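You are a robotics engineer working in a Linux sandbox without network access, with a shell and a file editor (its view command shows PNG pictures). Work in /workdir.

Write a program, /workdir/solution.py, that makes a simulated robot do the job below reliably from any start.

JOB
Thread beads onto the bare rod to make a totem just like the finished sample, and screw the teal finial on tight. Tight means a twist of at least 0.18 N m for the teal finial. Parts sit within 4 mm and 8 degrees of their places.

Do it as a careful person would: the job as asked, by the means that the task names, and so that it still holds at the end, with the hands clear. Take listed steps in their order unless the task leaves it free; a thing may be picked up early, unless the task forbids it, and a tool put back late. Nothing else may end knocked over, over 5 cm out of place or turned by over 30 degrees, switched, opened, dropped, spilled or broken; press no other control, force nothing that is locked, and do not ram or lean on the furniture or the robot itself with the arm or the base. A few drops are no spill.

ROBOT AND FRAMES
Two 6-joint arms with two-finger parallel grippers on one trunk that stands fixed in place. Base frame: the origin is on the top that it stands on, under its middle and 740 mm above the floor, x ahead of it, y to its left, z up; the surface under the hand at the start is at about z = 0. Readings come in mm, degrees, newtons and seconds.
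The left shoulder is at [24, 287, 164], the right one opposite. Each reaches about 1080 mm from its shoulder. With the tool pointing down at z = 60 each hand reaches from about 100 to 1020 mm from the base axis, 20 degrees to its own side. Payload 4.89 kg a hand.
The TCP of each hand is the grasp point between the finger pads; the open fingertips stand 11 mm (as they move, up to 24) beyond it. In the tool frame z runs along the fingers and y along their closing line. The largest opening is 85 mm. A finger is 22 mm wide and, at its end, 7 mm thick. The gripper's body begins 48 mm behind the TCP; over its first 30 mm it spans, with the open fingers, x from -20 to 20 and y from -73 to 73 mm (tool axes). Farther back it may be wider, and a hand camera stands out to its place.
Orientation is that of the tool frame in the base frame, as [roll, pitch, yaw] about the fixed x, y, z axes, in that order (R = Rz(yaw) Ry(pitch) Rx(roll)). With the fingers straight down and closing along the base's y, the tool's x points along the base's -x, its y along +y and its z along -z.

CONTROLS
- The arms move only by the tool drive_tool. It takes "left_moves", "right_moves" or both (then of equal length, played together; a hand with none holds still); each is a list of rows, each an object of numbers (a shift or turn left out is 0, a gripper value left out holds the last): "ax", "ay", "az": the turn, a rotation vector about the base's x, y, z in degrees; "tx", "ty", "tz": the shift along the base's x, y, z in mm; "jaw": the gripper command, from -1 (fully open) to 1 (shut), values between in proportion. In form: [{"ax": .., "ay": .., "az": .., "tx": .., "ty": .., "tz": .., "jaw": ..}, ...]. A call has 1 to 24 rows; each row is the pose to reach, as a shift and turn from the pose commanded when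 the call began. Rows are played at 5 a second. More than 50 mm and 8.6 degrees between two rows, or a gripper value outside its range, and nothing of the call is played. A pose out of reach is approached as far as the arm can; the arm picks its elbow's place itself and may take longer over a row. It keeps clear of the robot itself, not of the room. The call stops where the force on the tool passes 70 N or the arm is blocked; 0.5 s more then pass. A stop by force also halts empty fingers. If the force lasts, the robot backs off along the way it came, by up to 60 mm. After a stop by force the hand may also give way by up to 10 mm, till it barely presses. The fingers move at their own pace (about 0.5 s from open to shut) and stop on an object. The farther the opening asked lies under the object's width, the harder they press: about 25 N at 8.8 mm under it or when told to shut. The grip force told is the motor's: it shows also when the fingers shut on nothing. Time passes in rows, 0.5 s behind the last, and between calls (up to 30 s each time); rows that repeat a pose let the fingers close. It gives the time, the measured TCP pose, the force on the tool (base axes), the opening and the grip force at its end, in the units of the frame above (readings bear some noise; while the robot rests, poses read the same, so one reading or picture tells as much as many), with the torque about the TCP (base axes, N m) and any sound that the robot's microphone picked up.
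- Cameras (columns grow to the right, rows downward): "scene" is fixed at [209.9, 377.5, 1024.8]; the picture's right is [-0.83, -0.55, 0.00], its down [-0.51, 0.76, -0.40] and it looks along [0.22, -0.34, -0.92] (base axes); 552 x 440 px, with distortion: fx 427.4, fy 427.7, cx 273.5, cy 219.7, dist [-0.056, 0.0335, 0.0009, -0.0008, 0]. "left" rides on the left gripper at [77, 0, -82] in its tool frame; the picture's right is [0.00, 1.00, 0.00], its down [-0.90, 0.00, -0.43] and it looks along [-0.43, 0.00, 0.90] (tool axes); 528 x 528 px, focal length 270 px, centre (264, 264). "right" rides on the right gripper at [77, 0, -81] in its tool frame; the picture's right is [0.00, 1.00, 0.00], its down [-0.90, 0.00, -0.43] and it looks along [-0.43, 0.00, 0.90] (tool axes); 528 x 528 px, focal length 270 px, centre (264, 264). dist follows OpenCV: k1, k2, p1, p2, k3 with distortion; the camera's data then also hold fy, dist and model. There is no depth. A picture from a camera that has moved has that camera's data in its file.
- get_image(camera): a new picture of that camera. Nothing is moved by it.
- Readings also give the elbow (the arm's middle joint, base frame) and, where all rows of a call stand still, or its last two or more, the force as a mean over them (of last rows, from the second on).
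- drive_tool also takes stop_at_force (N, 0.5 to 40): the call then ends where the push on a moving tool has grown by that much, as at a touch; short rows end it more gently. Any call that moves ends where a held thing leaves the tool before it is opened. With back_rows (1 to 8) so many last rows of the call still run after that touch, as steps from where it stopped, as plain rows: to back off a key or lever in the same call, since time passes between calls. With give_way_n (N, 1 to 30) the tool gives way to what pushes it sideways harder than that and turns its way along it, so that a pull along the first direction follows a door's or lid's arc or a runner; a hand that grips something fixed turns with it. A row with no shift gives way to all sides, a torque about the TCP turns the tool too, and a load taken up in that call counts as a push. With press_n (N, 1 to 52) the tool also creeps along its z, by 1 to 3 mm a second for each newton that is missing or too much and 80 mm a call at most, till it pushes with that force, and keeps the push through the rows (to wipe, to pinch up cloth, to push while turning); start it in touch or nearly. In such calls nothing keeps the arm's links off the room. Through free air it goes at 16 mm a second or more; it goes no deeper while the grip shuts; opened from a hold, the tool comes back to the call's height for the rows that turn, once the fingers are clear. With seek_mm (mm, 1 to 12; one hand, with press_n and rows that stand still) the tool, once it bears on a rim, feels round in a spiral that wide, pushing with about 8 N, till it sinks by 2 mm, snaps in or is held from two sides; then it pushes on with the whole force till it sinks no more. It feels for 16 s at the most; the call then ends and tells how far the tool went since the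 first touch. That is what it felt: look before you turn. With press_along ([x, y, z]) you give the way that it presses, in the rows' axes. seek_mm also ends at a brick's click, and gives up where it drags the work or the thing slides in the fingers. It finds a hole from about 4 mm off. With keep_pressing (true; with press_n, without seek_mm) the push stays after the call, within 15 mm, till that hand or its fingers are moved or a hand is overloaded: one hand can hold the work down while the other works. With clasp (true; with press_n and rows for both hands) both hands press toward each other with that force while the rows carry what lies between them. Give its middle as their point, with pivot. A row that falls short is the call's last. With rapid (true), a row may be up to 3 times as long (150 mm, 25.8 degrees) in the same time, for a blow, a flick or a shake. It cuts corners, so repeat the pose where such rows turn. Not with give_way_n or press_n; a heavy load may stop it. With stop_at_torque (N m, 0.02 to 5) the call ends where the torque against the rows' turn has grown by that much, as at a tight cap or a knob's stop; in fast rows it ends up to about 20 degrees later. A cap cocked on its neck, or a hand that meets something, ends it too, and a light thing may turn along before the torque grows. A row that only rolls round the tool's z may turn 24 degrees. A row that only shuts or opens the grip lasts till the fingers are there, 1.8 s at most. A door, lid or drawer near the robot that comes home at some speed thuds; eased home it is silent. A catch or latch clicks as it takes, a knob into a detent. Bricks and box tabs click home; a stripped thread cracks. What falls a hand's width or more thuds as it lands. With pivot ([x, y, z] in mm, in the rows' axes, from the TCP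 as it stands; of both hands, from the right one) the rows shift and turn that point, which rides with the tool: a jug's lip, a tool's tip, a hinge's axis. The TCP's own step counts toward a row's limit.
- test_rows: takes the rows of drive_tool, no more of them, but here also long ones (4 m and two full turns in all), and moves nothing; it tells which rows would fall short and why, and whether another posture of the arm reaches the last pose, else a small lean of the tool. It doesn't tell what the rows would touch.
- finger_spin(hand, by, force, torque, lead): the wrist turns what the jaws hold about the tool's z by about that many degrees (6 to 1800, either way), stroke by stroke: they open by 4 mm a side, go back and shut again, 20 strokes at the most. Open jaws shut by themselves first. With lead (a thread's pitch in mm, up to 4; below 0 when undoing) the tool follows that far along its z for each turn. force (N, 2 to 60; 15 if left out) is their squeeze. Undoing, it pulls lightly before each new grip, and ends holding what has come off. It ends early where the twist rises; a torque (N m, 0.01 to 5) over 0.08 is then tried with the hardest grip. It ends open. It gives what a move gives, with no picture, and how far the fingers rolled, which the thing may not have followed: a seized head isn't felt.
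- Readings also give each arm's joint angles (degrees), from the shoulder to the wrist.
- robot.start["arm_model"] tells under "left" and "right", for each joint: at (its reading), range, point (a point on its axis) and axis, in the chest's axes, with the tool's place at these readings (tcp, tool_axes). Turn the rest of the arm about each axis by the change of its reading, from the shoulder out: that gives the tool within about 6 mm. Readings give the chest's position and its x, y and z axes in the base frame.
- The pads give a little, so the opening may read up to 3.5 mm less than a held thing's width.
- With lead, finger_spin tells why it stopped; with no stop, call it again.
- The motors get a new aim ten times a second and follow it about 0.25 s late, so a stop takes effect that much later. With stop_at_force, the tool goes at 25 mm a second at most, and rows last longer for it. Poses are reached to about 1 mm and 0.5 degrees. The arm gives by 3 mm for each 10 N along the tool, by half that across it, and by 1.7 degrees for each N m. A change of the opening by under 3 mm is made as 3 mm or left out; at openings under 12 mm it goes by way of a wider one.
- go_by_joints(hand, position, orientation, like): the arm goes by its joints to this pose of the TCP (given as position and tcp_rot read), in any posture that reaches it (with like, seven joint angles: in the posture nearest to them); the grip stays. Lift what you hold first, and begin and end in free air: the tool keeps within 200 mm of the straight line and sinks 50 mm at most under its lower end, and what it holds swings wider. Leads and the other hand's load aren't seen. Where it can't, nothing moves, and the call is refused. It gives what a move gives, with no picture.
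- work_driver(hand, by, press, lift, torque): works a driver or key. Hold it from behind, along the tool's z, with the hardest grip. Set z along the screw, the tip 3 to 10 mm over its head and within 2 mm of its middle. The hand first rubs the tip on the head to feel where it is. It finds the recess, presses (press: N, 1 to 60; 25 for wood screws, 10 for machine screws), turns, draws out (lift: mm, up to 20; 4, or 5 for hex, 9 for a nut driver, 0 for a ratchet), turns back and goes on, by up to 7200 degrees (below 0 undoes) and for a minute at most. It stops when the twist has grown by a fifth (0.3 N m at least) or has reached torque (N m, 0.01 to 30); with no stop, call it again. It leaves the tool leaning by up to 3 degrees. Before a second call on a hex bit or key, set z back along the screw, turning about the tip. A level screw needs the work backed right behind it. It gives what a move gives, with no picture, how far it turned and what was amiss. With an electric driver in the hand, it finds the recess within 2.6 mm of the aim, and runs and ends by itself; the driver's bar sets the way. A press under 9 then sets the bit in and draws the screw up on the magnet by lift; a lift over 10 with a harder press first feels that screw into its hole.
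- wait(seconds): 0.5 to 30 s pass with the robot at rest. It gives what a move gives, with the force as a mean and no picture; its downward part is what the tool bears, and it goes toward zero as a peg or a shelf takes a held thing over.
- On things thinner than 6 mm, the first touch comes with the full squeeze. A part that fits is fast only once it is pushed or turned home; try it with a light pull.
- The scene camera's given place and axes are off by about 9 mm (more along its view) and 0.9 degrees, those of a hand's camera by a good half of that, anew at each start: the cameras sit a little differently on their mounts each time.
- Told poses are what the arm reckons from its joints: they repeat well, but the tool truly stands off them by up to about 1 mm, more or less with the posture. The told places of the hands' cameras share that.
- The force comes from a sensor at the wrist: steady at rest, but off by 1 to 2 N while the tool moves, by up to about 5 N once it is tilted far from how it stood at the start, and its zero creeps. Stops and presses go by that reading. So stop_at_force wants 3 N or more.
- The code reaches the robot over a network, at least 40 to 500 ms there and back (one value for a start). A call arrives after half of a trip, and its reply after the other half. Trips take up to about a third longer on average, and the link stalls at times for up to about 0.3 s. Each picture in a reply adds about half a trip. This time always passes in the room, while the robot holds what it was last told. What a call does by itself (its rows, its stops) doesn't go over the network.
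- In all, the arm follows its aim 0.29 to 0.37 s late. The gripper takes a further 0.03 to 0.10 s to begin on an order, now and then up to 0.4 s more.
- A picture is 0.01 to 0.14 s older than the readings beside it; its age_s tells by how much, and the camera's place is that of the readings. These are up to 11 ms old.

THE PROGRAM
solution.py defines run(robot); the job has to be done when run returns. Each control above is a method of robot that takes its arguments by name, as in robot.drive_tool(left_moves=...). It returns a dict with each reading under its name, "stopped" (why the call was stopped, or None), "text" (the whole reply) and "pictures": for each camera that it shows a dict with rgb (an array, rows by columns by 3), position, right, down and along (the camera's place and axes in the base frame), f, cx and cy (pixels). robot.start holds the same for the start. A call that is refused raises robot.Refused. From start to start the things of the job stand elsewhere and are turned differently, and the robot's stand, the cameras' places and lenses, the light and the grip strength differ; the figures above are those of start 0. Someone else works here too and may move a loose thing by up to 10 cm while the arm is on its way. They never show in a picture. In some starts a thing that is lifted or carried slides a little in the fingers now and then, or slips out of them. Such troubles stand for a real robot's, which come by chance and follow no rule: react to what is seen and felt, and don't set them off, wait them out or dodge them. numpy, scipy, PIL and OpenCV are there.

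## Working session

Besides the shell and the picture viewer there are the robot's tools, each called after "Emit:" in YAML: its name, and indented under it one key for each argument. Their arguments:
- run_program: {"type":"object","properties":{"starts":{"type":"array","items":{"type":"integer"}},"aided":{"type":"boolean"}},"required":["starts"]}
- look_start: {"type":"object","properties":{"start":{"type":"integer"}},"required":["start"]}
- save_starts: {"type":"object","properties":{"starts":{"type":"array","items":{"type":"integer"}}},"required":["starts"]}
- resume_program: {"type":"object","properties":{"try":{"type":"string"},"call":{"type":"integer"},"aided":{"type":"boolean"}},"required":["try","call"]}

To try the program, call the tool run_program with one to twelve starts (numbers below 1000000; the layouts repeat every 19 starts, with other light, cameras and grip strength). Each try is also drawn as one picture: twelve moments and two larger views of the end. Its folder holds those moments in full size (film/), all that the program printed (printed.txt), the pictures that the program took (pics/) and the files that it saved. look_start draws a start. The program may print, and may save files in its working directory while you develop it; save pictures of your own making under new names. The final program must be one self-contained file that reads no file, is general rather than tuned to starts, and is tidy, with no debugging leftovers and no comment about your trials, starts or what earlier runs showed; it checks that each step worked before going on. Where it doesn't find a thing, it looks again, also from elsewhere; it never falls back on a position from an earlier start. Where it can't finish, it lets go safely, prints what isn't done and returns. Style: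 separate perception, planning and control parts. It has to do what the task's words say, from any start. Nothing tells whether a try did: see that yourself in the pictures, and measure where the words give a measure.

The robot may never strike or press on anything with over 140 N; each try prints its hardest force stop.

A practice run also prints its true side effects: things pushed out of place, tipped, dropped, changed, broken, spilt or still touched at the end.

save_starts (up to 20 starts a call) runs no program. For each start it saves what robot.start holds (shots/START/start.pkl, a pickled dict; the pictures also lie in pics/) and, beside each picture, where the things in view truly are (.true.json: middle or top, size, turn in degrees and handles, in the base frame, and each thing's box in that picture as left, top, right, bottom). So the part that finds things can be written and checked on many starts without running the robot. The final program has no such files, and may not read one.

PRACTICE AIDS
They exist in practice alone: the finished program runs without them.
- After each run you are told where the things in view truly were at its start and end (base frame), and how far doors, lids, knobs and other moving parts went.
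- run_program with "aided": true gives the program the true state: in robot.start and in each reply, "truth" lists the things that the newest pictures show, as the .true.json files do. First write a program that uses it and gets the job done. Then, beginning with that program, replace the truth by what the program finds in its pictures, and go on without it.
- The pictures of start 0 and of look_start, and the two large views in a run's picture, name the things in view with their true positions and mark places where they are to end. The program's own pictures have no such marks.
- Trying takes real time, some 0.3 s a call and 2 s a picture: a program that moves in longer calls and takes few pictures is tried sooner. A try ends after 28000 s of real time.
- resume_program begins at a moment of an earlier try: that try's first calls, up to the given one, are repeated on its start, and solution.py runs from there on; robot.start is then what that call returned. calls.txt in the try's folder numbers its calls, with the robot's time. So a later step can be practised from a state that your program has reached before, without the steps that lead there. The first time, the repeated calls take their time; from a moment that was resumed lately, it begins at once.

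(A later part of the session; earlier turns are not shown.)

```bash
cd /workdir && cat src/d_hands.py src/e_job.py
```

```text
# =====================================================================================
# Control: moving the hands, and the steps of the job
# =====================================================================================


class Slipped(Trouble):
    """A held part has left the fingers."""


class Hands:
    """Turns poses into rows for the robot and keeps track of its readings."""
    ROWS_PER_CALL = 24
    ROW_SHIFT = 44.0
    ROW_TURN = 7.7

    def __init__(self, robot):
        self.robot = robot
        self.joints = {}
        self.opening = dict.fromkeys(SIDES, FULL_OPENING)
        self.held = dict.fromkeys(SIDES)
        self.take_in(robot.start)
        self.aim = {side: self.pose(side) for side in SIDES}

    def take_in(self, reading):
        self.reading = reading
        for side in SIDES:
            self.joints[side] = np.array(reading[f"{side}_joint angles"])[Arm.MOVING]

    def pose(self, side):
        frame = Rotation.from_euler("xyz", self.reading[f"{side}_tcp_rot"], degrees=True).as_matrix()
        return Pose(np.array(self.reading[f"{side}_position"], dtype=float), frame)

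    def gap(self, side):
        return self.reading[f"{side}_finger_gap"]

    def twist(self, side):
        """The torque about the vertical at the wrist, as a mean over a few readings."""
        return np.mean([self.robot.wait(seconds=0.5)[f"{side}_wrist_torque"][2] for _ in range(5)])

    def load(self, side):
        """The held part, in the base frame."""
        return self.held[side].carried_by(self.pose(side))

    def holds(self, side, shape):
        return -5.0 < self.gap(side) - 2 * shape.radius < 3.5

    def rows(self, side, poses):
        """Rows for as many of the poses as one call can take."""
        aim, rows, before = self.aim[side], [], np.zeros(3)
        for pose in poses[:self.ROWS_PER_CALL]:
            rotation = turn_between(aim.frame, pose.frame)
            if rows and np.linalg.norm(rotation - before) > self.ROW_TURN + 0.8:
                break
            values = np.concatenate([pose.place - aim.place, rotation, [1 - 2 * self.opening[side] / FULL_OPENING]])
            rows.append(dict(zip(("tx", "ty", "tz", "ax", "ay", "az", "jaw"), map(float, values))))
            before = rotation
        return rows

    def play(self, side, poses, **options):
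        """Moves through closely spaced poses; tells whether a touch that was asked for ended the move."""
        while poses:
            rows = self.rows(side, poses)
            self.take_in(self.robot.drive_tool(**{f"{side}_moves": rows}, **options))
            goal, poses = poses[len(rows) - 1], poses[len(rows):]
            pose, stopped = self.pose(side), self.reading["stopped"]
            short = (np.linalg.norm(pose.place - goal.place) > 5
                     or np.linalg.norm(turn_between(pose.frame, goal.frame)) > 3)
            self.aim[side] = pose if stopped or short or "press_n" in options else goal
            if self.held[side] is not None:
                self.check_hold(side, stopped)
            if stopped and options:
                return True
            if stopped or (short and "press_n" not in options):
                raise Trouble(f"the {side} hand fell short: {stopped or 'it did not reach the pose'}")
        return False

    def check_hold(self, side, stopped):
        held = self.held[side]
        if stopped:
            self.take_in(self.robot.wait(seconds=0.5))
        if self.gap(side) < 1.4 * held.shape.radius:
            self.held[side] = None
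            raise Slipped(f"the {held.name} has left the {side} hand")

    def line(self, side, goal, step=ROW_SHIFT, settle=0, **options):
        """Moves straight to a pose and stays there for some rows."""
        start = self.aim[side]
        shift, rotation = goal.place - start.place, turn_between(start.frame, goal.frame)
        count = int(np.ceil(max(np.linalg.norm(shift) / step, np.linalg.norm(rotation) / self.ROW_TURN, 1)))
        poses = [Pose(start.place + share * shift, turn(share * rotation) @ start.frame)
                 for share in np.arange(1, count + 1) / count]
        return self.play(side, poses + [goal] * settle, **options)

    def shift(self, side, shift, **options):
        return self.line(side, self.aim[side].shifted(shift), **options)

    def set_opening(self, side, opening):
        if opening > 0:
            self.held[side] = None
        self.opening[side] = min(opening, FULL_OPENING)
        self.play(side, [self.aim[side]] * 2)

    def press_down(self, side, force, **options):
        self.play(side, [self.aim[side]] * 3, press_n=force, press_along=[0, 0, -1], **options)

    def spin(self, side, degrees, **options):
        """Turns the held part stroke by stroke; tells whether the twist has ended that."""
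        self.take_in(self.robot.finger_spin(hand=side, by=degrees, **options))
        self.aim[side] = self.pose(side)
        return "twist" in (self.reading["stopped"] or "")
class Job:
    """The steps of the job; each checks its result and raises Trouble if that is not right."""
    TRIES = 6
    PITCH = 1.25
    TIGHT = 0.18
    TWIST_GOAL = 0.26

    def __init__(self, robot):
        self.robot = robot
        self.hands = Hands(robot)
        self.scene = Scene()
        self.planner = Planner(robot.start, self.scene, self.hands.joints)
        self.calibrations = {}
        self.finds = []
        self.pattern = ()
        self.surveys = 0
        self.working = None
        self.finial_tight = False

    def do(self):
        self.get_ready()
        self.persist(self.read_sample)
        for kind in self.pattern[:-1]:
            self.persist(self.thread_bead, kind)
        self.persist(self.screw_on_finial)
        self.check_totem()
        self.park()

    def persist(self, step, *arguments):
        """Repeats a step that fails, each time with empty hands and after a new look at the table."""
        for attempt in range(self.TRIES):
            try:
                if attempt or not self.surveys:
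                    self.clear_hands()
                    self.survey()
                return step(*arguments)
            except Trouble as trouble:
                print(f"Trouble: {trouble}.")
        raise Trouble("a step failed again and again")

    def undone(self):
        if not self.pattern:
            return "the sample was not read, and no bead is threaded"
        beads = [f"{colour} {shape.name}" for colour, shape in self.pattern[len(self.scene.stack):-1]]
        missing = [f"not threaded: {', '.join(beads)}"] * bool(beads) + ["the finial is not tight"] * (not self.finial_tight)
        return "; ".join(missing) or "the totem was not confirmed to match the sample"

    # ---- moving about

    def get_ready(self):
        for side in SIDES:
            self.hands.shift(side, (SURVEY_HEIGHT + 20 - self.hands.aim[side].place[2]) * UP)
        for side in SIDES:
            self.working = side
            self.park()
            self.planner.resting = dict(self.hands.joints)

    def go(self, side, goal, opening=None):
        """Takes a hand to a pose by a clear route, with the other one parked."""
        held, arm = self.hands.held[side], self.planner.arms[side]
        opening = self.hands.opening[side] if opening is None else opening
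        corners = self.planner.route(side, goal, opening if held is None else 2 * held.shape.radius, held)
        if self.working != side:
            self.park()
        self.working, self.hands.opening[side] = side, opening
        poses = []
        for start, end in zip(corners, corners[1:]):
            poses += [arm.pose(joints) for joints in (*self.planner.leg(side, start, end, 42.0)[1:], end)]
        self.hands.play(side, poses[:-2] + [goal] * 3)

    def go_to_first(self, choices, what):
        """Goes to the first (side, pose, opening, ...) that has a route, and gives that choice."""
        for choice in itertools.islice(choices, 8):
            try:
                self.go(*choice[:3])
                return choice
            except NoRoute:
                continue
        raise NoRoute(f"no clear way to {what}")

    def park(self):
        if self.working is not None:
            self.go(self.working, self.planner.rest_pose(self.working))
            self.working = None

    def clear_hands(self):
        for side in SIDES:
            if self.hands.held[side] is not None:
                self.put_down(side)

    # ---- looking

    def snap(self, side):
        view = View(self.robot.get_image(camera=side)["pictures"][side], self.hands.pose(side), self.hands.gap(side))
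        return view.correct(self.calibrations[side]) if side in self.calibrations else view

    def look_at(self, target, distance, slant, earlier=()):
        """A view of a point, from another direction than any earlier views of it."""
        unlike = [target - view.eye for view in earlier]
        choices = [(side, pose, FULL_OPENING) for side, pose in self.planner.viewpoints(target, distance, slant, unlike)]
        return self.snap(self.go_to_first(choices, "a place to look from")[0])

    def survey(self):
        """Looks over the whole table with both hands and finds everything on it."""
        self.surveys += 1
        views, scene = [], self.scene
        for side in sorted(SIDES, key=lambda side: side != self.working):
            own = []
            for pose in self.planner.survey_poses(side, self.surveys - 1):
                with suppress(NoRoute):
                    self.go(side, pose, FULL_OPENING)
                    own.append(self.snap(side))
            if side not in self.calibrations:
                self.calibrations[side] = calibrate(own)
            views += [view.correct(self.calibrations[side]) for view in own]
        scene.board = find_board(views)
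        scene.foot = find_foot(views, BOARD_SIZE[2], lambda points: scene.board.level(points) > 0)
        scene.sample = find_foot(views, BLOCK_HEIGHT, lambda points: np.linalg.norm(points - scene.foot.centre, axis=-1) > 130)
        scene.heaps, self.finds = find_loose_things(views, scene)
        scene.loose = name_parts(self.finds, self.pattern[len(scene.stack):])

    def readings_of(self, foot, earlier):
        """The likely readings of a totem from three heights; the views are added to the earlier ones."""
        views = [self.look_at(foot.at_height(height), 235.0, 84.0, earlier[i::3]) for i, height in enumerate((75, 160, 250))]
        earlier += views
        readings = read_totem(views, foot)
        return [kinds for score, kinds in readings if score > readings[0][0] - 4]

    def read_sample(self):
        """Takes as the pattern a reading of the sample for which all parts lie on the table."""
        views = []
        for _ in range(2):
            for kinds in self.readings_of(self.scene.sample, views):
                parts = name_parts(self.finds, kinds)
                if kinds and kinds[-1][1] is FINIAL and not Counter(kinds) - Counter(part.kind for part in parts):
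                    self.pattern, self.scene.loose = kinds, parts
                    print("The sample, from the bottom up:", ", ".join(f"{c} {shape.name}" for c, shape in kinds))
                    return
        raise Trouble("the parts that were found do not make up the sample")

    def is_on_stack(self, kind, side=None):
        """Whether a part sits on top of the stack: as the given hand sees it, else from up to two other places."""
        expected, views = standing(*kind, self.scene.foot.centre, self.scene.stack_top[2]), []
        for attempt in range(3 if side else 2):
            views.append(self.snap(side) if side and not attempt else self.look_at(expected.centre, 170.0, 55.0, views))
            seen = seen_again(expected, views[-1])
            if seen is not None and np.linalg.norm(seen.centre - expected.centre) < 4.5:
                return True
        return False

    def check_totem(self):
        views = []
        if not any(self.pattern in self.readings_of(self.scene.foot, views) for _ in range(3)):
            raise Trouble("the totem does not look like the sample")

    # ---- picking up and putting down

    def lying_about(self, kind):
        return next((part for part in self.scene.loose if part.kind == kind), None)

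    def fetch(self, kind):
        """Gets a part into a hand, held so that it can go onto the rod, and tells which hand."""
        for _ in range(4):
            part = self.lying_about(kind)
            if part is None:
                raise Trouble(f"the {kind[0]} {kind[1].name} is not to be seen")
            with suppress(NoRoute):
                return self.pick(part, self.planner.threading_grasps(part))
            self.make_way(part)
        raise Trouble(f"the {part.name} cannot be gripped for the rod")

    def make_way(self, part):
        """Stands a part on a free spot or, if it is hemmed in, a neighbour that the totem needs too."""
        movable = [other for other in self.scene.loose
                   if other.kind in self.pattern and np.linalg.norm(other.centre - part.centre) < 110]
        for other in sorted(movable, key=lambda other: np.linalg.norm(other.centre - part.centre)):
            try:
                side = self.pick(other, self.planner.shifting_grasps(other))
            except NoRoute:
                continue
            return self.put_down(side)
        raise Trouble(f"there is no room to grip the {part.name}")

    def pick(self, part, grasps):
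        """Picks a part up by the first of the grasps that can be reached, and tells with which hand."""
        hands = self.hands
        choices = ((grasp.side, grasp.pose.shifted(HOVER * UP), grasp.opening, grasp) for grasp in grasps)
        side, hover, _, grasp = self.go_to_first(choices, f"the {part.name}")
        seen = seen_again(part, self.snap(side))
        if seen is None or np.linalg.norm(seen.centre - part.centre) > 4.5:
            raise Trouble(f"the {part.name} is not where it was seen")
        swing = shortest_turn(part.axis, seen.axis)
        pose = Pose(seen.centre + swing @ (grasp.pose.place - part.centre), swing @ grasp.pose.frame)
        hands.line(side, pose.shifted(32 * UP))
        touched = hands.line(side, pose, step=4, settle=1, stop_at_force=6)
        blocked = touched and hands.aim[side].place[2] > pose.place[2] + 3
        if not blocked:
            hands.set_opening(side, 0)
        if blocked or not hands.holds(side, part.shape):
            gap = hands.gap(side)
            hands.set_opening(side, grasp.opening)
            hands.line(side, hover, step=15)
            raise Trouble(f"the fingers met something on the way to the {part.name}" if blocked
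                          else f"the fingers shut to {gap:.0f} mm at the {part.name}")
        hands.held[side] = grasp.held.carried_by(pose).relative_to(hands.pose(side))
        hands.held[side].centre[1] = 0.0
        self.scene.loose.remove(part)
        hands.line(side, pose.shifted(12 * UP), step=6)
        hands.line(side, hover, step=25)
        return side

    def has_slid(self, side):
        """Looks at a held part, and takes its new place in the fingers if that has clearly changed."""
        held = self.hands.held[side]
        seen, agreement = fit_held(held, self.snap(side))
        seen.centre[1] = 0.0
        slid = np.linalg.norm(seen.centre - held.centre) > 2.5 or angle_between(seen.axis, held.axis) > 3.5
        if slid and agreement > 0.72:
            self.hands.held[side] = seen
            return True
        return False

    def carry(self, side, deliveries, rise, what):
        """Brings a held part to some height over the best of its delivery poses."""
        for _ in range(4):
            choices = ((side, pose.shifted(rise * UP), 0.0) for pose in deliveries(side, self.hands.held[side]))
            self.go_to_first(choices, what)
            if not self.has_slid(side):
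                break

    def lower(self, side, level):
        """Lowers a held part until it bears on something; gives how far over a level that is, or None."""
        hands = self.hands
        for above, step, force in ((6.0, 10.0, 8.0), (-7.0, 1.0, 4.0)):
            way = hands.load(side).at_height(0)[2] - level - above
            if way > 0 and hands.shift(side, -way * UP, step=step, settle=1, stop_at_force=force):
                return hands.load(side).at_height(0)[2] - level
        return None

    def release(self, side, shape):
        self.hands.set_opening(side, 2 * shape.radius + GRIP_SLACK)
        self.hands.shift(side, -BACK_OFF * self.hands.aim[side].frame[:, 2], step=16, settle=2)

    def put_down(self, side):
        """Stands the held part upright on a free spot."""
        kind = self.hands.held[side].kind
        self.carry(side, self.planner.set_downs, HOVER, "a free spot")
        height = self.lower(side, BOARD_SIZE[2])
        if height is None or height > 9:
            self.hands.shift(side, HOVER * UP, step=15)
            raise Trouble("the board was not felt at its height")
        part = standing(*kind, self.hands.load(side).at_height(0), BOARD_SIZE[2])
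        self.release(side, part.shape)
        seen = seen_again(part, self.snap(side))
        self.scene.loose.append(seen or part)
        if seen is None:
            raise Trouble(f"the {part.name} does not stand where it was put")

    # ---- at the rod

    def carry_to_rod(self, side):
        self.carry(side, self.planner.seatings, self.scene.rod_tip[2] + ABOVE_ROD - self.scene.stack_top[2], "the rod")

    @contextmanager
    def working_on_rod(self, side):
        """If a step on the rod fails, takes the hand off it: up with the part, or backward without."""
        over, shape = self.hands.aim[side], self.hands.held[side].shape
        try:
            yield
        except Trouble:
            with suppress(Slipped):
                if self.hands.held[side] is not None:
                    rise = over.place[2] + 10 - self.hands.aim[side].place[2]
                    self.hands.shift(side, rise * UP, step=8, stop_at_force=25)
            if self.hands.held[side] is None:
                self.release(side, shape)
            raise

    def find_hole(self, side):
        """Lowers a held part over the rod's tip, feeling for the hole if the tip is in the way."""
        hands = self.hands

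        def sunk():
            return self.scene.rod_tip[2] - hands.load(side).at_height(0)[2]

        if hands.shift(side, (sunk() - 5.5) * UP, step=1.2, settle=2, stop_at_force=4):
            hands.press_down(side, 8, seek_mm=5)
        if sunk() < 3.5:
            raise Trouble(f"the hole of the {hands.held[side].name} did not find the rod")

    def thread_bead(self, kind):
        """Threads a bead, unless it is gone from the table and is seen on the stack already."""
        if self.lying_about(kind) is not None or not self.is_on_stack(kind):
            side = self.fetch(kind)
            self.carry_to_rod(side)
            with self.working_on_rod(side):
                self.find_hole(side)
                self.seat_bead(side)
            self.release(side, kind[1])
            if not self.is_on_stack(kind, side):
                raise Trouble(f"the {kind[0]} {kind[1].name} is not seen on the stack")
        self.scene.stack.append(kind)

    def seat_bead(self, side):
        """Slides a bead down the rod until the stack bears it."""
        for _ in range(4):
            height = self.lower(side, self.scene.stack_top[2])
            if height is not None and height < 3.5:
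                return
            if not self.has_slid(side):
                if height is None:
                    raise Trouble("the stack was not felt at its height")
                self.hands.press_down(side, 10, give_way_n=2)
        raise Trouble("a bead sticks on the rod")

    def screw_on_finial(self):
        hands = self.hands
        side = self.fetch(self.pattern[-1])
        self.carry_to_rod(side)
        held = hands.held[side]
        if np.hypot(*held.at_height(0)[:2]) > 3 or angle_between(held.axis, -UP) > 4:
            raise Trouble("the finial sits askew in the fingers")
        with self.working_on_rod(side):
            self.find_hole(side)
            if self.lower(side, self.scene.rod_tip[2] - 8) is None:
                raise Trouble("the finial did not meet the thread")
            self.spin_down(side)
        twist = self.tighten(side)
        self.scene.stack.append(self.pattern[-1])
        self.release(side, FINIAL)
        self.finial_tight = twist > self.TIGHT
        print(f"The finial took a twist of {twist:.2f} N m.")

    def spin_down(self, side):
        """Runs the finial down its thread until it bears on the top bead."""
        hands = self.hands
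        stiff = any(hands.spin(side, 720, force=20, torque=0.25, lead=self.PITCH) for _ in range(7))
        hands.set_opening(side, 0)
        self.has_slid(side)
        if not stiff or hands.load(side).at_height(0)[2] > self.scene.stack_top[2] + 4.5:
            hands.spin(side, -1800, force=30, lead=-self.PITCH)
            hands.set_opening(side, 0)
            raise Trouble("the finial did not run down its thread")

    def tighten(self, side):
        """Turns the finial on in small steps; gives the greatest twist that it held."""
        hands, best = self.hands, 0.0
        for _ in range(3):
            hands.set_opening(side, 2 * FINIAL.radius + GRIP_SLACK)
            pose = hands.aim[side]
            unwound = self.planner.arms[side].pose(hands.joints[side] * [1, 1, 1, 1, 1, 0])
            hands.line(side, Pose(pose.place, turn(turn_between(pose.frame, unwound.frame) * UP) @ pose.frame), settle=2)
            zero = np.mean([hands.twist(side), hands.twist(side)])
            hands.set_opening(side, 0)
            for _ in range(11):
                pose = hands.aim[side]
                hands.line(side, Pose(pose.place, turn(-14 * UP) @ pose.frame), settle=1)
                best = max(best, abs(hands.twist(side) - zero))
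                if best > self.TWIST_GOAL:
                    return best
        return best


def run(robot):
    job = Job(robot)
    try:
        job.do()
    except (Trouble, robot.Refused) as trouble:
        print(f"Stopped: {trouble}.")
        for step in (job.clear_hands, job.park):
            with suppress(Trouble, robot.Refused):
                step()
        print(f"Not done: {job.undone()}.")
    else:
        print("The totem matches the sample." if job.finial_tight else f"Not done: {job.undone()}.")
```

```bash
cd /workdir && cat src/b_perception.py
```

```text
# =====================================================================================
# Perception: from pictures to the places of things
# =====================================================================================

TABLE_COLOUR = np.array([138.0, 122.0, 93.0])
PAINTS = {"red": (160, 56, 36), "orange": (214, 118, 52), "yellow": (226, 186, 72), "green": (84, 130, 82),
          "teal": (46, 116, 112), "blue": (70, 100, 154), "white": (238, 234, 222), "black": (66, 61, 55)}
SHADED_PAINTS = {"red": (80, 20, 8), "orange": (141, 72, 23), "yellow": (110, 88, 15), "green": (42, 70, 38),
                 "teal": (33, 97, 96), "blue": (20, 36, 63), "white": (124, 122, 112), "black": (18, 13, 9)}
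BACKDROPS = {"table": (138, 118, 82), "worn": (150, 142, 120), "board": (126, 110, 88), "shade": (88, 76, 56),
             "foot": (96, 68, 52), "cloth": (140, 80, 50)}
TABLE_CORNERS = (60, -660), (760, 700)
MAP_STEP = 2.0
BLOCK_HEIGHT = 35.0


def sample(image, pixels, how=cv2.INTER_LINEAR):
    """An image's values at an array of pixel positions; zero outside the image."""
    where = np.clip(pixels, -9, 9999).astype(np.float32).reshape(len(pixels), -1, 2)
    return cv2.remap(image, where, None, how).reshape(pixels.shape[:-1] + image.shape[2:])


def tone(rgb, lightness):
    """Colours as two log ratios, which shading leaves alone, and a weighted log brightness."""
    r, g, b = np.moveaxis(np.log(np.asarray(rgb, dtype=np.float32) + 10), -1, 0)
    return np.stack([r - g, (r + g) / 2 - b, lightness * (r + g + b) / 3], axis=-1)


def nearest_colours(rgb, palette, lightness):
    """For an array of colours, the names of the nearest ones in a palette."""
    distances = cdist(tone(rgb, lightness).reshape(-1, 3), tone(list(palette.values()), lightness))
    return np.array(list(palette))[distances.argmin(axis=1)].reshape(rgb.shape[:-1])


def level_grid(low, high, step, level):
    """A grid of points at one height, with x along its rows and y along its columns."""
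    x, y = np.meshgrid(np.arange(low[0], high[0], step), np.arange(low[1], high[1], step), indexing="ij")
    return np.stack([x, y, np.full(x.shape, level)], axis=-1).astype(float)


def round_kernel(radius):
    return cv2.getStructuringElement(cv2.MORPH_ELLIPSE, (2 * radius + 1,) * 2)


# ---- cameras

@dataclass(eq=False)
class Calibration:
    """A hand camera's shift and turn on its mount, in its own frame, and its colour gains."""
    mount: np.ndarray
    gains: np.ndarray


class View:
    """One picture of a hand camera, with the camera's place and what the hand itself hides."""

    def __init__(self, picture, tool, opening):
        self.raw = np.ascontiguousarray(picture["rgb"])
        self.focal = picture["f"]
        self.middle = np.array([picture["cx"], picture["cy"]]) - 0.5
        axes = np.array([picture["right"], picture["down"], picture["along"]]).T
        self.told = Pose(np.array(picture["position"], dtype=float), Rotation.from_matrix(axes).as_matrix())
        self.eye, self.frame = self.told.place, self.told.frame
        self.tool, self.opening = tool, opening
        self.rgb = self.lab = None
        self.free = self.uncovered()

    def remount(self, mount):
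        self.eye = self.told.place + self.told.frame @ mount[:3]
        self.frame = self.told.frame @ turn(mount[3:])

    def correct(self, calibration):
        self.remount(calibration.mount)
        self.free = self.uncovered()
        self.rgb = (self.raw * calibration.gains).astype(np.float32)
        smooth = np.minimum(cv2.GaussianBlur(self.rgb, (0, 0), 0.6) / 255, 1)
        self.lab = cv2.cvtColor(smooth, cv2.COLOR_RGB2Lab) * np.float32([0.55, 1, 1])
        return self

    def uncovered(self):
        """For each pixel, how far it lies from the fingers, the palm and the picture's border."""
        mask = np.pad(np.ones(np.subtract(self.raw.shape[:2], 2), np.uint8), 1)
        outline = hand_outline(self.opening)[0]
        outline = outline[(outline[:, 2] > -75) & (outline[:, 0] > -25)]
        for group in (outline[:, 1] >= self.opening / 2, outline[:, 1] <= -self.opening / 2, outline[:, 2] < -45):
            pixels = self.project(self.tool.place + outline[group] @ self.tool.frame.T)
            cv2.fillConvexPoly(mask, cv2.convexHull(pixels.astype(np.int32)), 0)
        return cv2.distanceTransform(mask, cv2.DIST_L2, 3)

    def project(self, points):
        local = (points - self.eye) @ self.frame
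        return local[..., :2] / np.maximum(local[..., 2:], 1e-3) * self.focal + self.middle

    def rays(self, pixels):
        flat = (pixels - self.middle) / self.focal
        return unit(np.concatenate([flat, np.ones_like(flat[..., :1])], axis=-1) @ self.frame.T)

    def scale(self, point):
        """Pixels per mm at a point."""
        return self.focal / max((point - self.eye) @ self.frame[:, 2], 1e-3)

    def shows(self, points, margin=4):
        return sample(self.free, self.project(points)) > margin

    def colours(self, points):
        return sample(self.rgb, self.project(points))


def calibrate(views):
    """Sets up a camera from several views of the table: its grain gives the mount, its colour the gains."""
    ground = level_grid((40, -560), (640, 560), 1.0, BOARD_SIZE[2])
    sift, features, wood = cv2.SIFT_create(nfeatures=2000, contrastThreshold=0.01), [], []
    for view in views:
        flat, shown = sample(view.raw, view.project(ground), cv2.INTER_CUBIC), view.shows(ground, 10)
        keys, descriptors = sift.detectAndCompute(cv2.cvtColor(flat, cv2.COLOR_RGB2GRAY), shown.astype(np.uint8))
        wood.append(flat[shown][::23])
        if len(keys) > 10:
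            features.append((view, ground[0, 0] + [(key.pt[1], key.pt[0], 0) for key in keys], descriptors))
    matches = []
    for (one, spots, descriptors), (other, other_spots, other_descriptors) in itertools.combinations(features, 2):
        near = (cdist(spots, other_spots) < 45).astype(np.uint8)
        pairs = cv2.BFMatcher().knnMatch(descriptors, other_descriptors, 2, mask=near)
        good = [pair[0] for pair in pairs if len(pair) == 2 and pair[0].distance < 0.7 * pair[1].distance]
        if len(good) > 5:
            matches.append((one, one.project(spots[[match.queryIdx for match in good]]),
                            other, other.project(other_spots[[match.trainIdx for match in good]])))
    if sum(len(match[1]) for match in matches) < 100:
        raise Trouble("too little of the table was seen to set up a hand camera")

    def misses(mount):
        for view in views:
            view.remount(mount)
        return np.concatenate([unit(np.cross(one.rays(a), other.rays(b))) @ (one.eye - other.eye)
                               for one, a, other, b in matches])

    mount = np.zeros(6)
    for tolerance in (3.0, 1.0, 0.5):
        mount = least_squares(misses, mount, loss="cauchy", f_scale=tolerance).x
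    gains = TABLE_COLOUR / np.median(np.concatenate(wood), axis=0)
    return Calibration(mount, gains / gains.mean())


# ---- the table from above

class TopView:
    """The table at one height as the median of many views, so that what is tall or passing drops out."""

    def __init__(self, views, level):
        self.points = level_grid(*TABLE_CORNERS, MAP_STEP, level)
        layers = np.array([np.where(view.shows(self.points, 10)[..., None], view.colours(self.points), np.nan)
                           for view in views])
        for _ in range(2):
            ratios = (self.median(layers[:, ::4, ::4]) + 4) / (layers[:, ::4, ::4] + 4)
            layers *= np.nanmedian(ratios, axis=(1, 2), keepdims=True)
        rgb = self.median(layers)
        rgb = rgb * TABLE_COLOUR / np.nanmedian(rgb, axis=(0, 1))
        self.rgb = np.where(np.isnan(rgb), TABLE_COLOUR, rgb).astype(np.float32)

    @staticmethod
    def median(layers):
        count = np.sum(~np.isnan(layers), axis=0, keepdims=True)
        ordered = np.sort(layers, axis=0)
        middles = np.maximum((count - 1) // 2, 0), count // 2
        return np.mean([np.take_along_axis(ordered, middle, 0)[0] for middle in middles], axis=0)

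    def labels(self):
        """For each cell, the name of the nearest paint or backdrop colour."""
        return nearest_colours(cv2.GaussianBlur(self.rgb, (0, 0), 0.7), {**PAINTS, **BACKDROPS}, 0.6)

    def near(self, place, radius):
        return np.linalg.norm(self.points[..., :2] - place[:2], axis=-1) < radius

    def best_match(self, image, template, allowed=True):
        """The score and the place at which a template fits an image of the cells best."""
        response = np.where(allowed, cv2.filter2D(image, -1, template.astype(np.float32)), -np.inf)
        cell = np.unravel_index(np.argmax(response), response.shape)
        return response[cell], self.points[cell][:2]


def step_template(outside, width):
    """Weights that compare a band inside an outline with a band outside it."""
    weights = -np.sign(outside) * (np.abs(outside) < width)
    return np.where(weights > 0, 1 / np.sum(weights > 0), weights / np.sum(weights < 0))


def find_board(views):
    """The board is a little greyer and darker than the table round it."""
    top = TopView(views, BOARD_SIZE[2])
    tones = tone(top.rgb, 0.25) - tone(TABLE_COLOUR, 0.25)
    dull = np.interp(-tones[..., 1] - tones[..., 2], (-0.08, 0.04, 0.13, 0.2), (0, 1, 1, 0.5)).astype(np.float32)
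    whole = np.all(np.abs(top.points - top.points.mean(axis=(0, 1)))[..., :2]
                   < np.ptp(TABLE_CORNERS, axis=0) / 2 - BOARD_SIZE[:2] / 2 - 40, axis=-1)
    cells = level_grid((-300, -440), (301, 441), MAP_STEP, 0)
    found = []
    for yaw in np.arange(-20, 20.1, 0.5):
        outside = Board(np.zeros(2), yaw).beyond_edges(cells).max(axis=-1)
        found.append((*top.best_match(dull, step_template(outside, 12.0), whole), yaw))
    score, centre, yaw = max(found, key=lambda match: match[0])
    if score < 0.15:
        raise Trouble("the bead board was not found")
    return Board(centre, yaw)


def find_foot(views, level, allowed):
    """A dark brown foot that stands at the given level, among the places that a test allows."""
    top = TopView(views, level + FOOT.outline[2][1])
    redness = (tone(top.rgb, 1.0) - tone(TABLE_COLOUR, 1.0)) @ [1.0, -0.3, -0.12]
    brown = np.interp(redness, (0.06, 0.15, 0.29, 0.38), (0, 1, 1, 0)).astype(np.float32)
    outside = np.linalg.norm(level_grid((-80, -80), (81, 81), MAP_STEP, 0), axis=-1) - FOOT.radius
    score, place = top.best_match(brown, step_template(outside, 12.0), allowed(top.points))
    if score < 0.35:
        raise Trouble("a totem's foot was not found")
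    return fit_resting(standing("brown", FOOT, place, level), views)[0]


def find_heaps(top, labels):
    """Large coloured things like a heap of cloth."""
    coloured = ~np.isin(labels, ("table", "worn", "board", "shade", "white", "black"))
    coloured = cv2.morphologyEx(coloured.astype(np.uint8), cv2.MORPH_CLOSE, round_kernel(2))
    count, pieces, stats, _ = cv2.connectedComponentsWithStats(coloured)
    large = [i for i in range(1, count) if stats[i, cv2.CC_STAT_AREA] * MAP_STEP ** 2 > 5000]
    mask = binary_fill_holes(np.isin(pieces, large))
    depth = distance_transform_edt(mask) - distance_transform_edt(~mask) if large else np.full(mask.shape, -500.0)
    return Heaps(top.points[0, 0, :2], MAP_STEP, MAP_STEP * depth)


def find_patches(top, labels):
    """Patches of paint about as large as a part, as (colour, centre), the largest first."""
    patches = []
    for colour in PAINTS:
        mask = cv2.morphologyEx((labels == colour).astype(np.uint8), cv2.MORPH_CLOSE, round_kernel(1))
        mask = binary_fill_holes(mask)
        depth = distance_transform_edt(mask) * MAP_STEP
        while depth.max() > 6.5:
            cell = np.unravel_index(np.argmax(depth), depth.shape)
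            own = mask & top.near(top.points[cell], depth[cell] + 6)
            core = labels[top.near(top.points[cell], 0.8 * depth[cell])]
            if depth[cell] < 36 and np.mean(core == colour) > 0.4:
                patches.append((depth[cell], colour, top.points[own].mean(axis=0)))
            depth[top.near(top.points[cell], 1.3 * depth[cell] + 9)] = 0
    return [patch[1:] for patch in sorted(patches, key=lambda patch: -patch[0])]


# ---- fitting shapes to what the cameras see

@dataclass
class Sightings:
    """Planes through camera centres that graze a part's outline or run through the mouth of its hole."""
    normals: np.ndarray
    offsets: np.ndarray
    weights: np.ndarray
    hole_seen_from: np.ndarray

    @classmethod
    def through(cls, eye, normals, weights, hole_seen_from=(0.0, 0.0, 0.0)):
        return cls(normals, normals @ eye, weights * np.ones(len(normals)), np.tile(hole_seen_from, (len(normals), 1)))

    @classmethod
    def joined(cls, several):
        return cls(*(np.concatenate(arrays) for arrays in zip(*(vars(one).values() for one in several))))

    def centre_offsets(self, shape, axes):
        """For k axes, how far along each plane's normal the part's centre would have to lie."""
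        along = axes @ self.normals.T
        across = np.sqrt(np.maximum(1 - along ** 2, 0))
        outline = np.max([r * across + (h - shape.height / 2) * along for r, h in shape.outline], axis=0)
        mouth = np.sign(axes @ self.hole_seen_from.T) * (shape.height / 2 - 1.0) * along
        return self.offsets - np.where(self.hole_seen_from.any(axis=1), mouth, outline)

    def solve(self, shape, axes, tolerance, prior, stiffness):
        """For k axes: the best centres, held to a prior centre by a stiffness matrix, and their misfits."""
        wanted = self.centre_offsets(shape, axes) - self.normals @ prior
        products = (self.normals[:, :, None] * self.normals[:, None]).reshape(-1, 9)
        misses = np.zeros_like(wanted)
        for scale in tolerance * np.array([1, 4, 2, 1, 1, 1]):
            weights = self.weights / (1 + (misses / scale) ** 2)
            system = (weights @ products).reshape(-1, 3, 3) + stiffness
            shifts = np.linalg.solve(system, ((weights * wanted) @ self.normals)[..., None])[..., 0]
            misses = shifts @ self.normals.T - wanted
        return prior + shifts, np.log1p((misses / tolerance) ** 2) @ self.weights / max(self.weights.sum(), 1e-6)

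    def agreement(self, part):
        """The share of a part's outline that was seen within a millimetre of its place."""
        misses = self.centre_offsets(part.shape, part.axis[None])[0] - self.normals @ part.centre
        return np.mean(np.minimum(4 * self.weights, 1) * (np.abs(misses) < 1.0))


def spread_axes(around, widest, step):
    """Directions within an angle of a given one, about a step apart."""
    first, second = cross_axes(around)
    rings = [(tilt, np.arange(0, 360, 360 / max(round(360 * np.sin(np.radians(tilt)) / step), 1)))
             for tilt in np.arange(0, widest + 1e-3, step)]
    return np.concatenate([turn(tilt * (heading(angles)[:, :2] @ [first, second])) @ around for tilt, angles in rings])


def fit_freely(part, sightings, widest=180, tolerance=1.2):
    """Finds the centre and axis of a part that agree best with the sightings; gives it and its misfit."""
    for step in (12.0, 3.0, 1.0):
        axes = spread_axes(part.axis, widest, step)
        centres, misfits = sightings.solve(part.shape, axes, tolerance, part.centre, 1e-3 * np.eye(3))
        best, widest = np.argmin(misfits), step
        part = replace(part, centre=centres[best], axis=axes[best])
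    return part, misfits[best]


def patch_sightings(view, colour, centre):
    """The outline of a patch of paint in one view, and the dark mouth of a hole within it."""
    sight = unit(centre - view.eye)
    across = np.array(cross_axes(sight))
    directions, radii = heading(np.arange(0, 360, 10.0))[:, :2] @ across, np.arange(0.25, 40, 0.5)
    points = centre + directions[:, None] * radii[:, None]
    if not view.shows(points[:, 56]).all():
        return []
    lightness = 1.0 if colour in ("white", "black") else 0.1
    tones = tone(view.colours(points), lightness)
    inside, outside = np.median(tones[:, 12:24], axis=(0, 1)), np.median(tones[:, 68:], axis=(0, 1))
    contrast, expected = inside - outside, tone(PAINTS[colour], lightness) - tone(TABLE_COLOUR, lightness)
    if contrast @ expected < 0.3 * expected @ expected or angle_between(contrast, expected) > 45:
        return []
    share = np.clip((tones - outside) @ contrast / (contrast @ contrast), 0, 0.9) - 0.45
    share[:, :14] = 0.1
    edge = median_filter(radii[np.argmax(np.cumsum(share, axis=1), axis=1)] + 0.25, 3, mode="wrap")
    reach = np.max(edge * (directions @ directions.T), axis=1)
    normals = unit(directions - sight * reach[:, None] / np.linalg.norm(centre - view.eye))
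    found = [Sightings.through(view.eye, normals, 1.0)]
    cells = level_grid((-24, -24), (24.1, 24.1), 0.5, 0)[..., :2] @ across
    light = tone(view.colours(centre + cells), 1.0)[..., 2]
    hollow = cv2.GaussianBlur(light, (0, 0), 9) - cv2.GaussianBlur(light, (0, 0), 4)
    depth = np.min(reach - cells @ directions.T, axis=-1)
    cell = np.unravel_index(np.argmax(np.where(depth > 3, hollow, -1)), hollow.shape)
    if hollow[cell] > 0.13 and depth[cell] > 4:
        ray = unit(centre + cells[cell] - view.eye)
        found.append(Sightings.through(view.eye, np.array(cross_axes(ray)), 4.0, -ray))
    return found


def silhouette(view, part, count=60):
    """Evenly spaced pixels on a part's outline, with their outward normals."""
    hull = cv2.convexHull(view.project(part.surface(72)).astype(np.float32))[:, 0].astype(float)
    sides = np.roll(hull, -1, axis=0) - hull
    lengths = np.linalg.norm(sides, axis=1)
    ends = np.cumsum(lengths)
    marks = (np.arange(count) + 0.5) / count * ends[-1]
    side = np.searchsorted(ends, marks)
    along = unit(sides[side])
    return hull[side] + along * (marks - ends[side] + lengths[side])[:, None], along[:, ::-1] * [1, -1]


def edge_strengths(view, pixels, normals, steps):
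    """How sharply the colour changes across an outline, at the given steps along its normals."""
    lines = pixels[:, None] + normals[:, None] * steps[:, None]
    change = sample(view.lab, lines + 0.7 * normals[:, None]) - sample(view.lab, lines - 0.7 * normals[:, None])
    return np.linalg.norm(change, axis=-1)


def traced_edges(view, part, reach, among_fingers=False):
    """Where a part's own colours give way to those round it, within some mm of its supposed outline."""
    pixels, normals = silhouette(view, part)
    reach = np.clip(reach * view.scale(part.centre), 2.0, 20.0)
    steps, middle = np.linspace(-reach, reach, 41), view.project(part.centre)
    lines = pixels[:, None] + normals[:, None] * steps[:, None]
    inside = middle + (pixels - middle)[::2, None] * np.linspace(0.3, 0.92, 6)[:, None]
    outside = pixels[::2, None] + normals[::2, None] * np.linspace(0.6, 1.6, 4)[:, None] * reach
    colours = sample(view.lab, lines).reshape(-1, 3)
    own, other = (np.mean((1 + cdist(colours, sample(view.lab, region).reshape(-1, 3), "sqeuclidean") / 16) ** -3, axis=1)
                  for region in (inside, outside))
    belongs = (own / (own + other) - 0.5).reshape(len(pixels), -1) * (steps[1] - steps[0])
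    gain = np.cumsum(belongs, axis=1) - belongs / 2
    strengths = edge_strengths(view, pixels, normals, steps)
    best = np.argmax(gain + np.sqrt(strengths), axis=1)
    strengths *= np.abs(steps - steps[best, None]) < 1.6
    strength = strengths.max(axis=1)
    crest = np.maximum(strengths - 0.6 * strength[:, None], 0)
    pixels = pixels + normals * (crest @ steps / (crest.sum(axis=1) + 1e-9))[:, None]
    planes = unit(np.cross(view.rays(pixels + normals[:, ::-1] * [-1, 1]), view.rays(pixels)))
    sureness = gain[np.arange(len(best)), best] - np.maximum(gain[:, 0], gain[:, -1])
    weights = np.clip(strength / 8 - 0.1, 0, 1) * np.clip(sureness / min(reach / 4, 1), 0, 1)
    visible = among_fingers | (sample(view.free, lines).min(axis=1) > 2)
    return Sightings.through(view.eye, planes, weights * visible)


def fit_resting(part, views):
    """Slides and turns a part on its support to match the views; gives it and how well it agrees."""
    for reach in (5.0, 3.0, 2.0):
        sightings = Sightings.joined([traced_edges(view, part, reach) for view in views])
        yaws = np.arange(-6.0, 7.0)
        axes = turn(np.outer(yaws, UP)) @ part.axis
        centres, misfits = sightings.solve(part.shape, axes, 0.6, part.centre, np.diag([1e-2, 1e-2, 1e6]))
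        best = np.argmin(misfits + 0.005 * np.abs(yaws))
        part = replace(part, centre=centres[best], axis=axes[best])
    return part, sightings.agreement(part)


def fit_held(held, view):
    """Where a held part lies between the fingers, in the tool frame, and how well that agrees with the view."""
    closing = view.tool.frame[:, 1]
    expected, pitches = held.carried_by(view.tool), np.arange(-30.0, 31.0)
    axes = turn(np.outer(pitches, closing)) @ expected.axis
    stiffness = 0.5 * np.outer(closing, closing) + 0.03 * np.eye(3)
    fits = []
    for shift in ((0, 0, 0), (6, 0, 0), (-6, 0, 0), (0, 0, 6), (0, 0, -6)):
        part = replace(expected, centre=expected.centre + view.tool.frame @ shift)
        for reach in (6.0, 4.0, 2.5, 2.0) if any(shift) else (3.5, 2.5, 2.0):
            sightings = traced_edges(view, part, reach, among_fingers=True)
            centres, misfits = sightings.solve(part.shape, axes, 0.2 + 0.1 * reach, expected.centre, stiffness)
            best = np.argmin(misfits + 0.006 * np.abs(pitches))
            part = replace(part, centre=centres[best], axis=axes[best])
        fits.append((part.relative_to(view.tool), sightings.agreement(part)))
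    return max(fits, key=lambda fit: fit[1] - 0.015 * np.linalg.norm(fit[0].centre - held.centre))


def wears_its_colour(part, view):
    """Whether the picture shows a part's paint within its outline."""
    middle = view.project(part.centre)
    pixels = middle + (silhouette(view, part)[0] - middle)[:, None] * np.linspace(0.3, 0.85, 5)[:, None]
    colours = sample(view.rgb, pixels)
    lit = nearest_colours(colours, {**PAINTS, **BACKDROPS}, 0.6) == part.colour
    return np.mean(lit | (nearest_colours(colours, SHADED_PAINTS, 0.35) == part.colour)) > 0.55


def seen_again(part, view):
    """A resting part at its exact place, or None if the view does not show it about where it was."""
    fits = [fit_resting(replace(part, centre=part.centre + shift), [view])
            for shift in grid((0, -11, 11), (0, -11, 11), (0,))]
    distances = [np.linalg.norm(found.centre - part.centre) for found, _ in fits]
    best = np.argmax([agreement - 0.01 * min(distance, 10) for (_, agreement), distance in zip(fits, distances)])
    found, agreement = fits[best]
    return found if agreement > (0.25 if distances[best] < 3.5 else 0.5) and wears_its_colour(found, view) else None


# ---- the loose parts

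def come_to_rest(part, board):
    """Sets a roughly fitted part exactly onto what lies under it."""
    if part.shape.reversible and part.tilt > 90:
        part = replace(part, axis=-part.axis)
    may_lean = -3 < board.beyond_edges(part.centre).max() < part.shape.radius
    if part.tilt < (13 if may_lean else 25):
        return standing(*part.kind, part.centre, board.level(part.centre))
    if part.shape.reversible and part.tilt > 78:
        part = replace(part, axis=unit(part.axis * [1, 1, 0]))
    return replace(part, centre=part.centre - np.clip(board.distance(part.surface()).min(), -4, 4) * UP)


def explain_patch(views, colour, centre, board):
    """The parts that a patch of paint may be, by shape, each with the cost of taking it so."""
    seen = [(view, patch_sightings(view, colour, centre)) for view in views]
    seen = [(view, sightings) for view, sightings in seen if sightings]
    if len(seen) < 3:
        return {}
    outlines = Sightings.joined([one for _, sightings in seen for one in sightings])
    holes = [one for _, sightings in seen for one in sightings[1:]]
    shapes = (FINIAL,) if colour == FINIAL_COLOUR else BEAD_SHAPES
    rough = sorted((fit_freely(Part(colour, shape, centre, UP), outlines) for shape in shapes), key=lambda fit: fit[1])
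    choices = {}
    for part, rough_misfit in rough:
        if rough_misfit < min(rough[0][1] + 0.7, 1.8):
            for reach in (4.0, 2.5):
                edges = Sightings.joined([traced_edges(view, part, reach) for view, _ in seen] + holes)
                part, misfit = fit_freely(part, edges, 12, 0.8)
            afloat = np.clip((abs(board.distance(part.surface()).min()) - 2) / 6, 0, 1)
            if rough_misfit + misfit + afloat < 2.6:
                choices[part.shape] = come_to_rest(part, board), rough_misfit + misfit + afloat
    return choices


def find_loose_things(views, scene):
    """The heaps on the table, and for each loose part what it may be."""
    top = TopView(views, 22.0)
    labels = top.labels()
    labels[top.near(scene.foot.centre, FOOT.radius - 2) | top.near(scene.sample.centre, 105)] = "table"
    finds, taken = [], []
    for colour, centre in find_patches(top, labels):
        if all(np.linalg.norm(centre - other) > 24 for other in taken):
            choices = explain_patch(views, colour, centre, scene.board)
            if choices:
                finds.append(choices)
                taken.append(centre)
                labels[top.near(centre, max(shape.radius for shape in choices) + 4)] = "table"
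    return find_heaps(top, labels), finds


def name_parts(finds, wanted):
    """Settles each find's shape so that as many as possible of the wanted kinds are there."""
    parts = [min(choices.values(), key=lambda choice: choice[1])[0] for choices in finds]
    costs = np.full((len(finds), len(wanted)), 9.0)
    for (row, choices), (column, (colour, shape)) in itertools.product(enumerate(finds), enumerate(wanted)):
        if parts[row].colour == colour and shape in choices:
            extra = choices[shape][1] - choices[parts[row].shape][1]
            costs[row, column] = extra + 0.3 * choices[shape][1] if extra < 0.6 else 9.0
    for row, column in zip(*linear_sum_assignment(costs)):
        if costs[row, column] < 9.0:
            parts[row] = finds[row][wanted[column][1]][0]
    return parts


# ---- totems from the side

def side_evidence(part, view):
    """For a supposed part of a totem: its colour, and how well its front and its flanks bear it out (0 to 2)."""
    toward = np.degrees(np.arctan2(*(view.eye - part.centre)[1::-1]))
    heights = np.linspace(0, part.shape.height, 14)[1:-1, None, None]
    radii = np.interp(heights, *np.transpose(part.shape.outline)[::-1])
    front = part.at_height(heights) + radii * heading(toward + np.linspace(-45, 45, 5))
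    colours, counts = np.unique(nearest_colours(view.colours(front), SHADED_PAINTS, 0.35), return_counts=True)
    pixels, normals = silhouette(view, part, 90)
    flank = np.abs(normals @ unit(view.project(part.centre + UP) - view.project(part.centre))) < 0.75
    steps = np.linspace(-6, 6, 25)
    strengths = edge_strengths(view, pixels[flank], normals[flank], steps * view.scale(part.centre))
    sharpest = strengths[:, np.abs(steps) <= 1.5].max(axis=1) / (strengths.max(axis=1) + 1.5)
    return str(colours[counts.argmax()]), counts.max() / counts.sum() + sharpest.mean()


def read_totem(views, foot):
    """The likeliest lists of the kinds on a foot's rod, from the bottom up, as (score, kinds); best first."""
    base = round(foot.at_height(FOOT.height)[2])
    stacks, finished = {base: [(0.0, ())]}, []
    for level in range(base, round(foot.at_height(ROD_HEIGHT)[2])):
        below = sorted(stacks.get(level, []), key=lambda stack: -stack[0])[:4]
        for shape in BEAD_SHAPES + (FINIAL,) if below else ():
            part = standing("", shape, foot.centre, level)
            showing = [view for view in views if view.shows(part.surface(8)).all()]
            if not showing:
                continue
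            colour, evidence = side_evidence(part, min(showing, key=lambda view: abs(unit(view.eye - part.centre)[2])))
            if (colour == FINIAL_COLOUR) == (shape is FINIAL):
                gain = shape.height * (evidence - 1.15) - 6
                longer = finished if shape is FINIAL else stacks.setdefault(level + shape.height, [])
                longer += [(score + gain, kinds + ((colour, shape),)) for score, kinds in below]
    return sorted(itertools.chain(finished, *stacks.values()), key=lambda stack: -stack[0])[:5]
```

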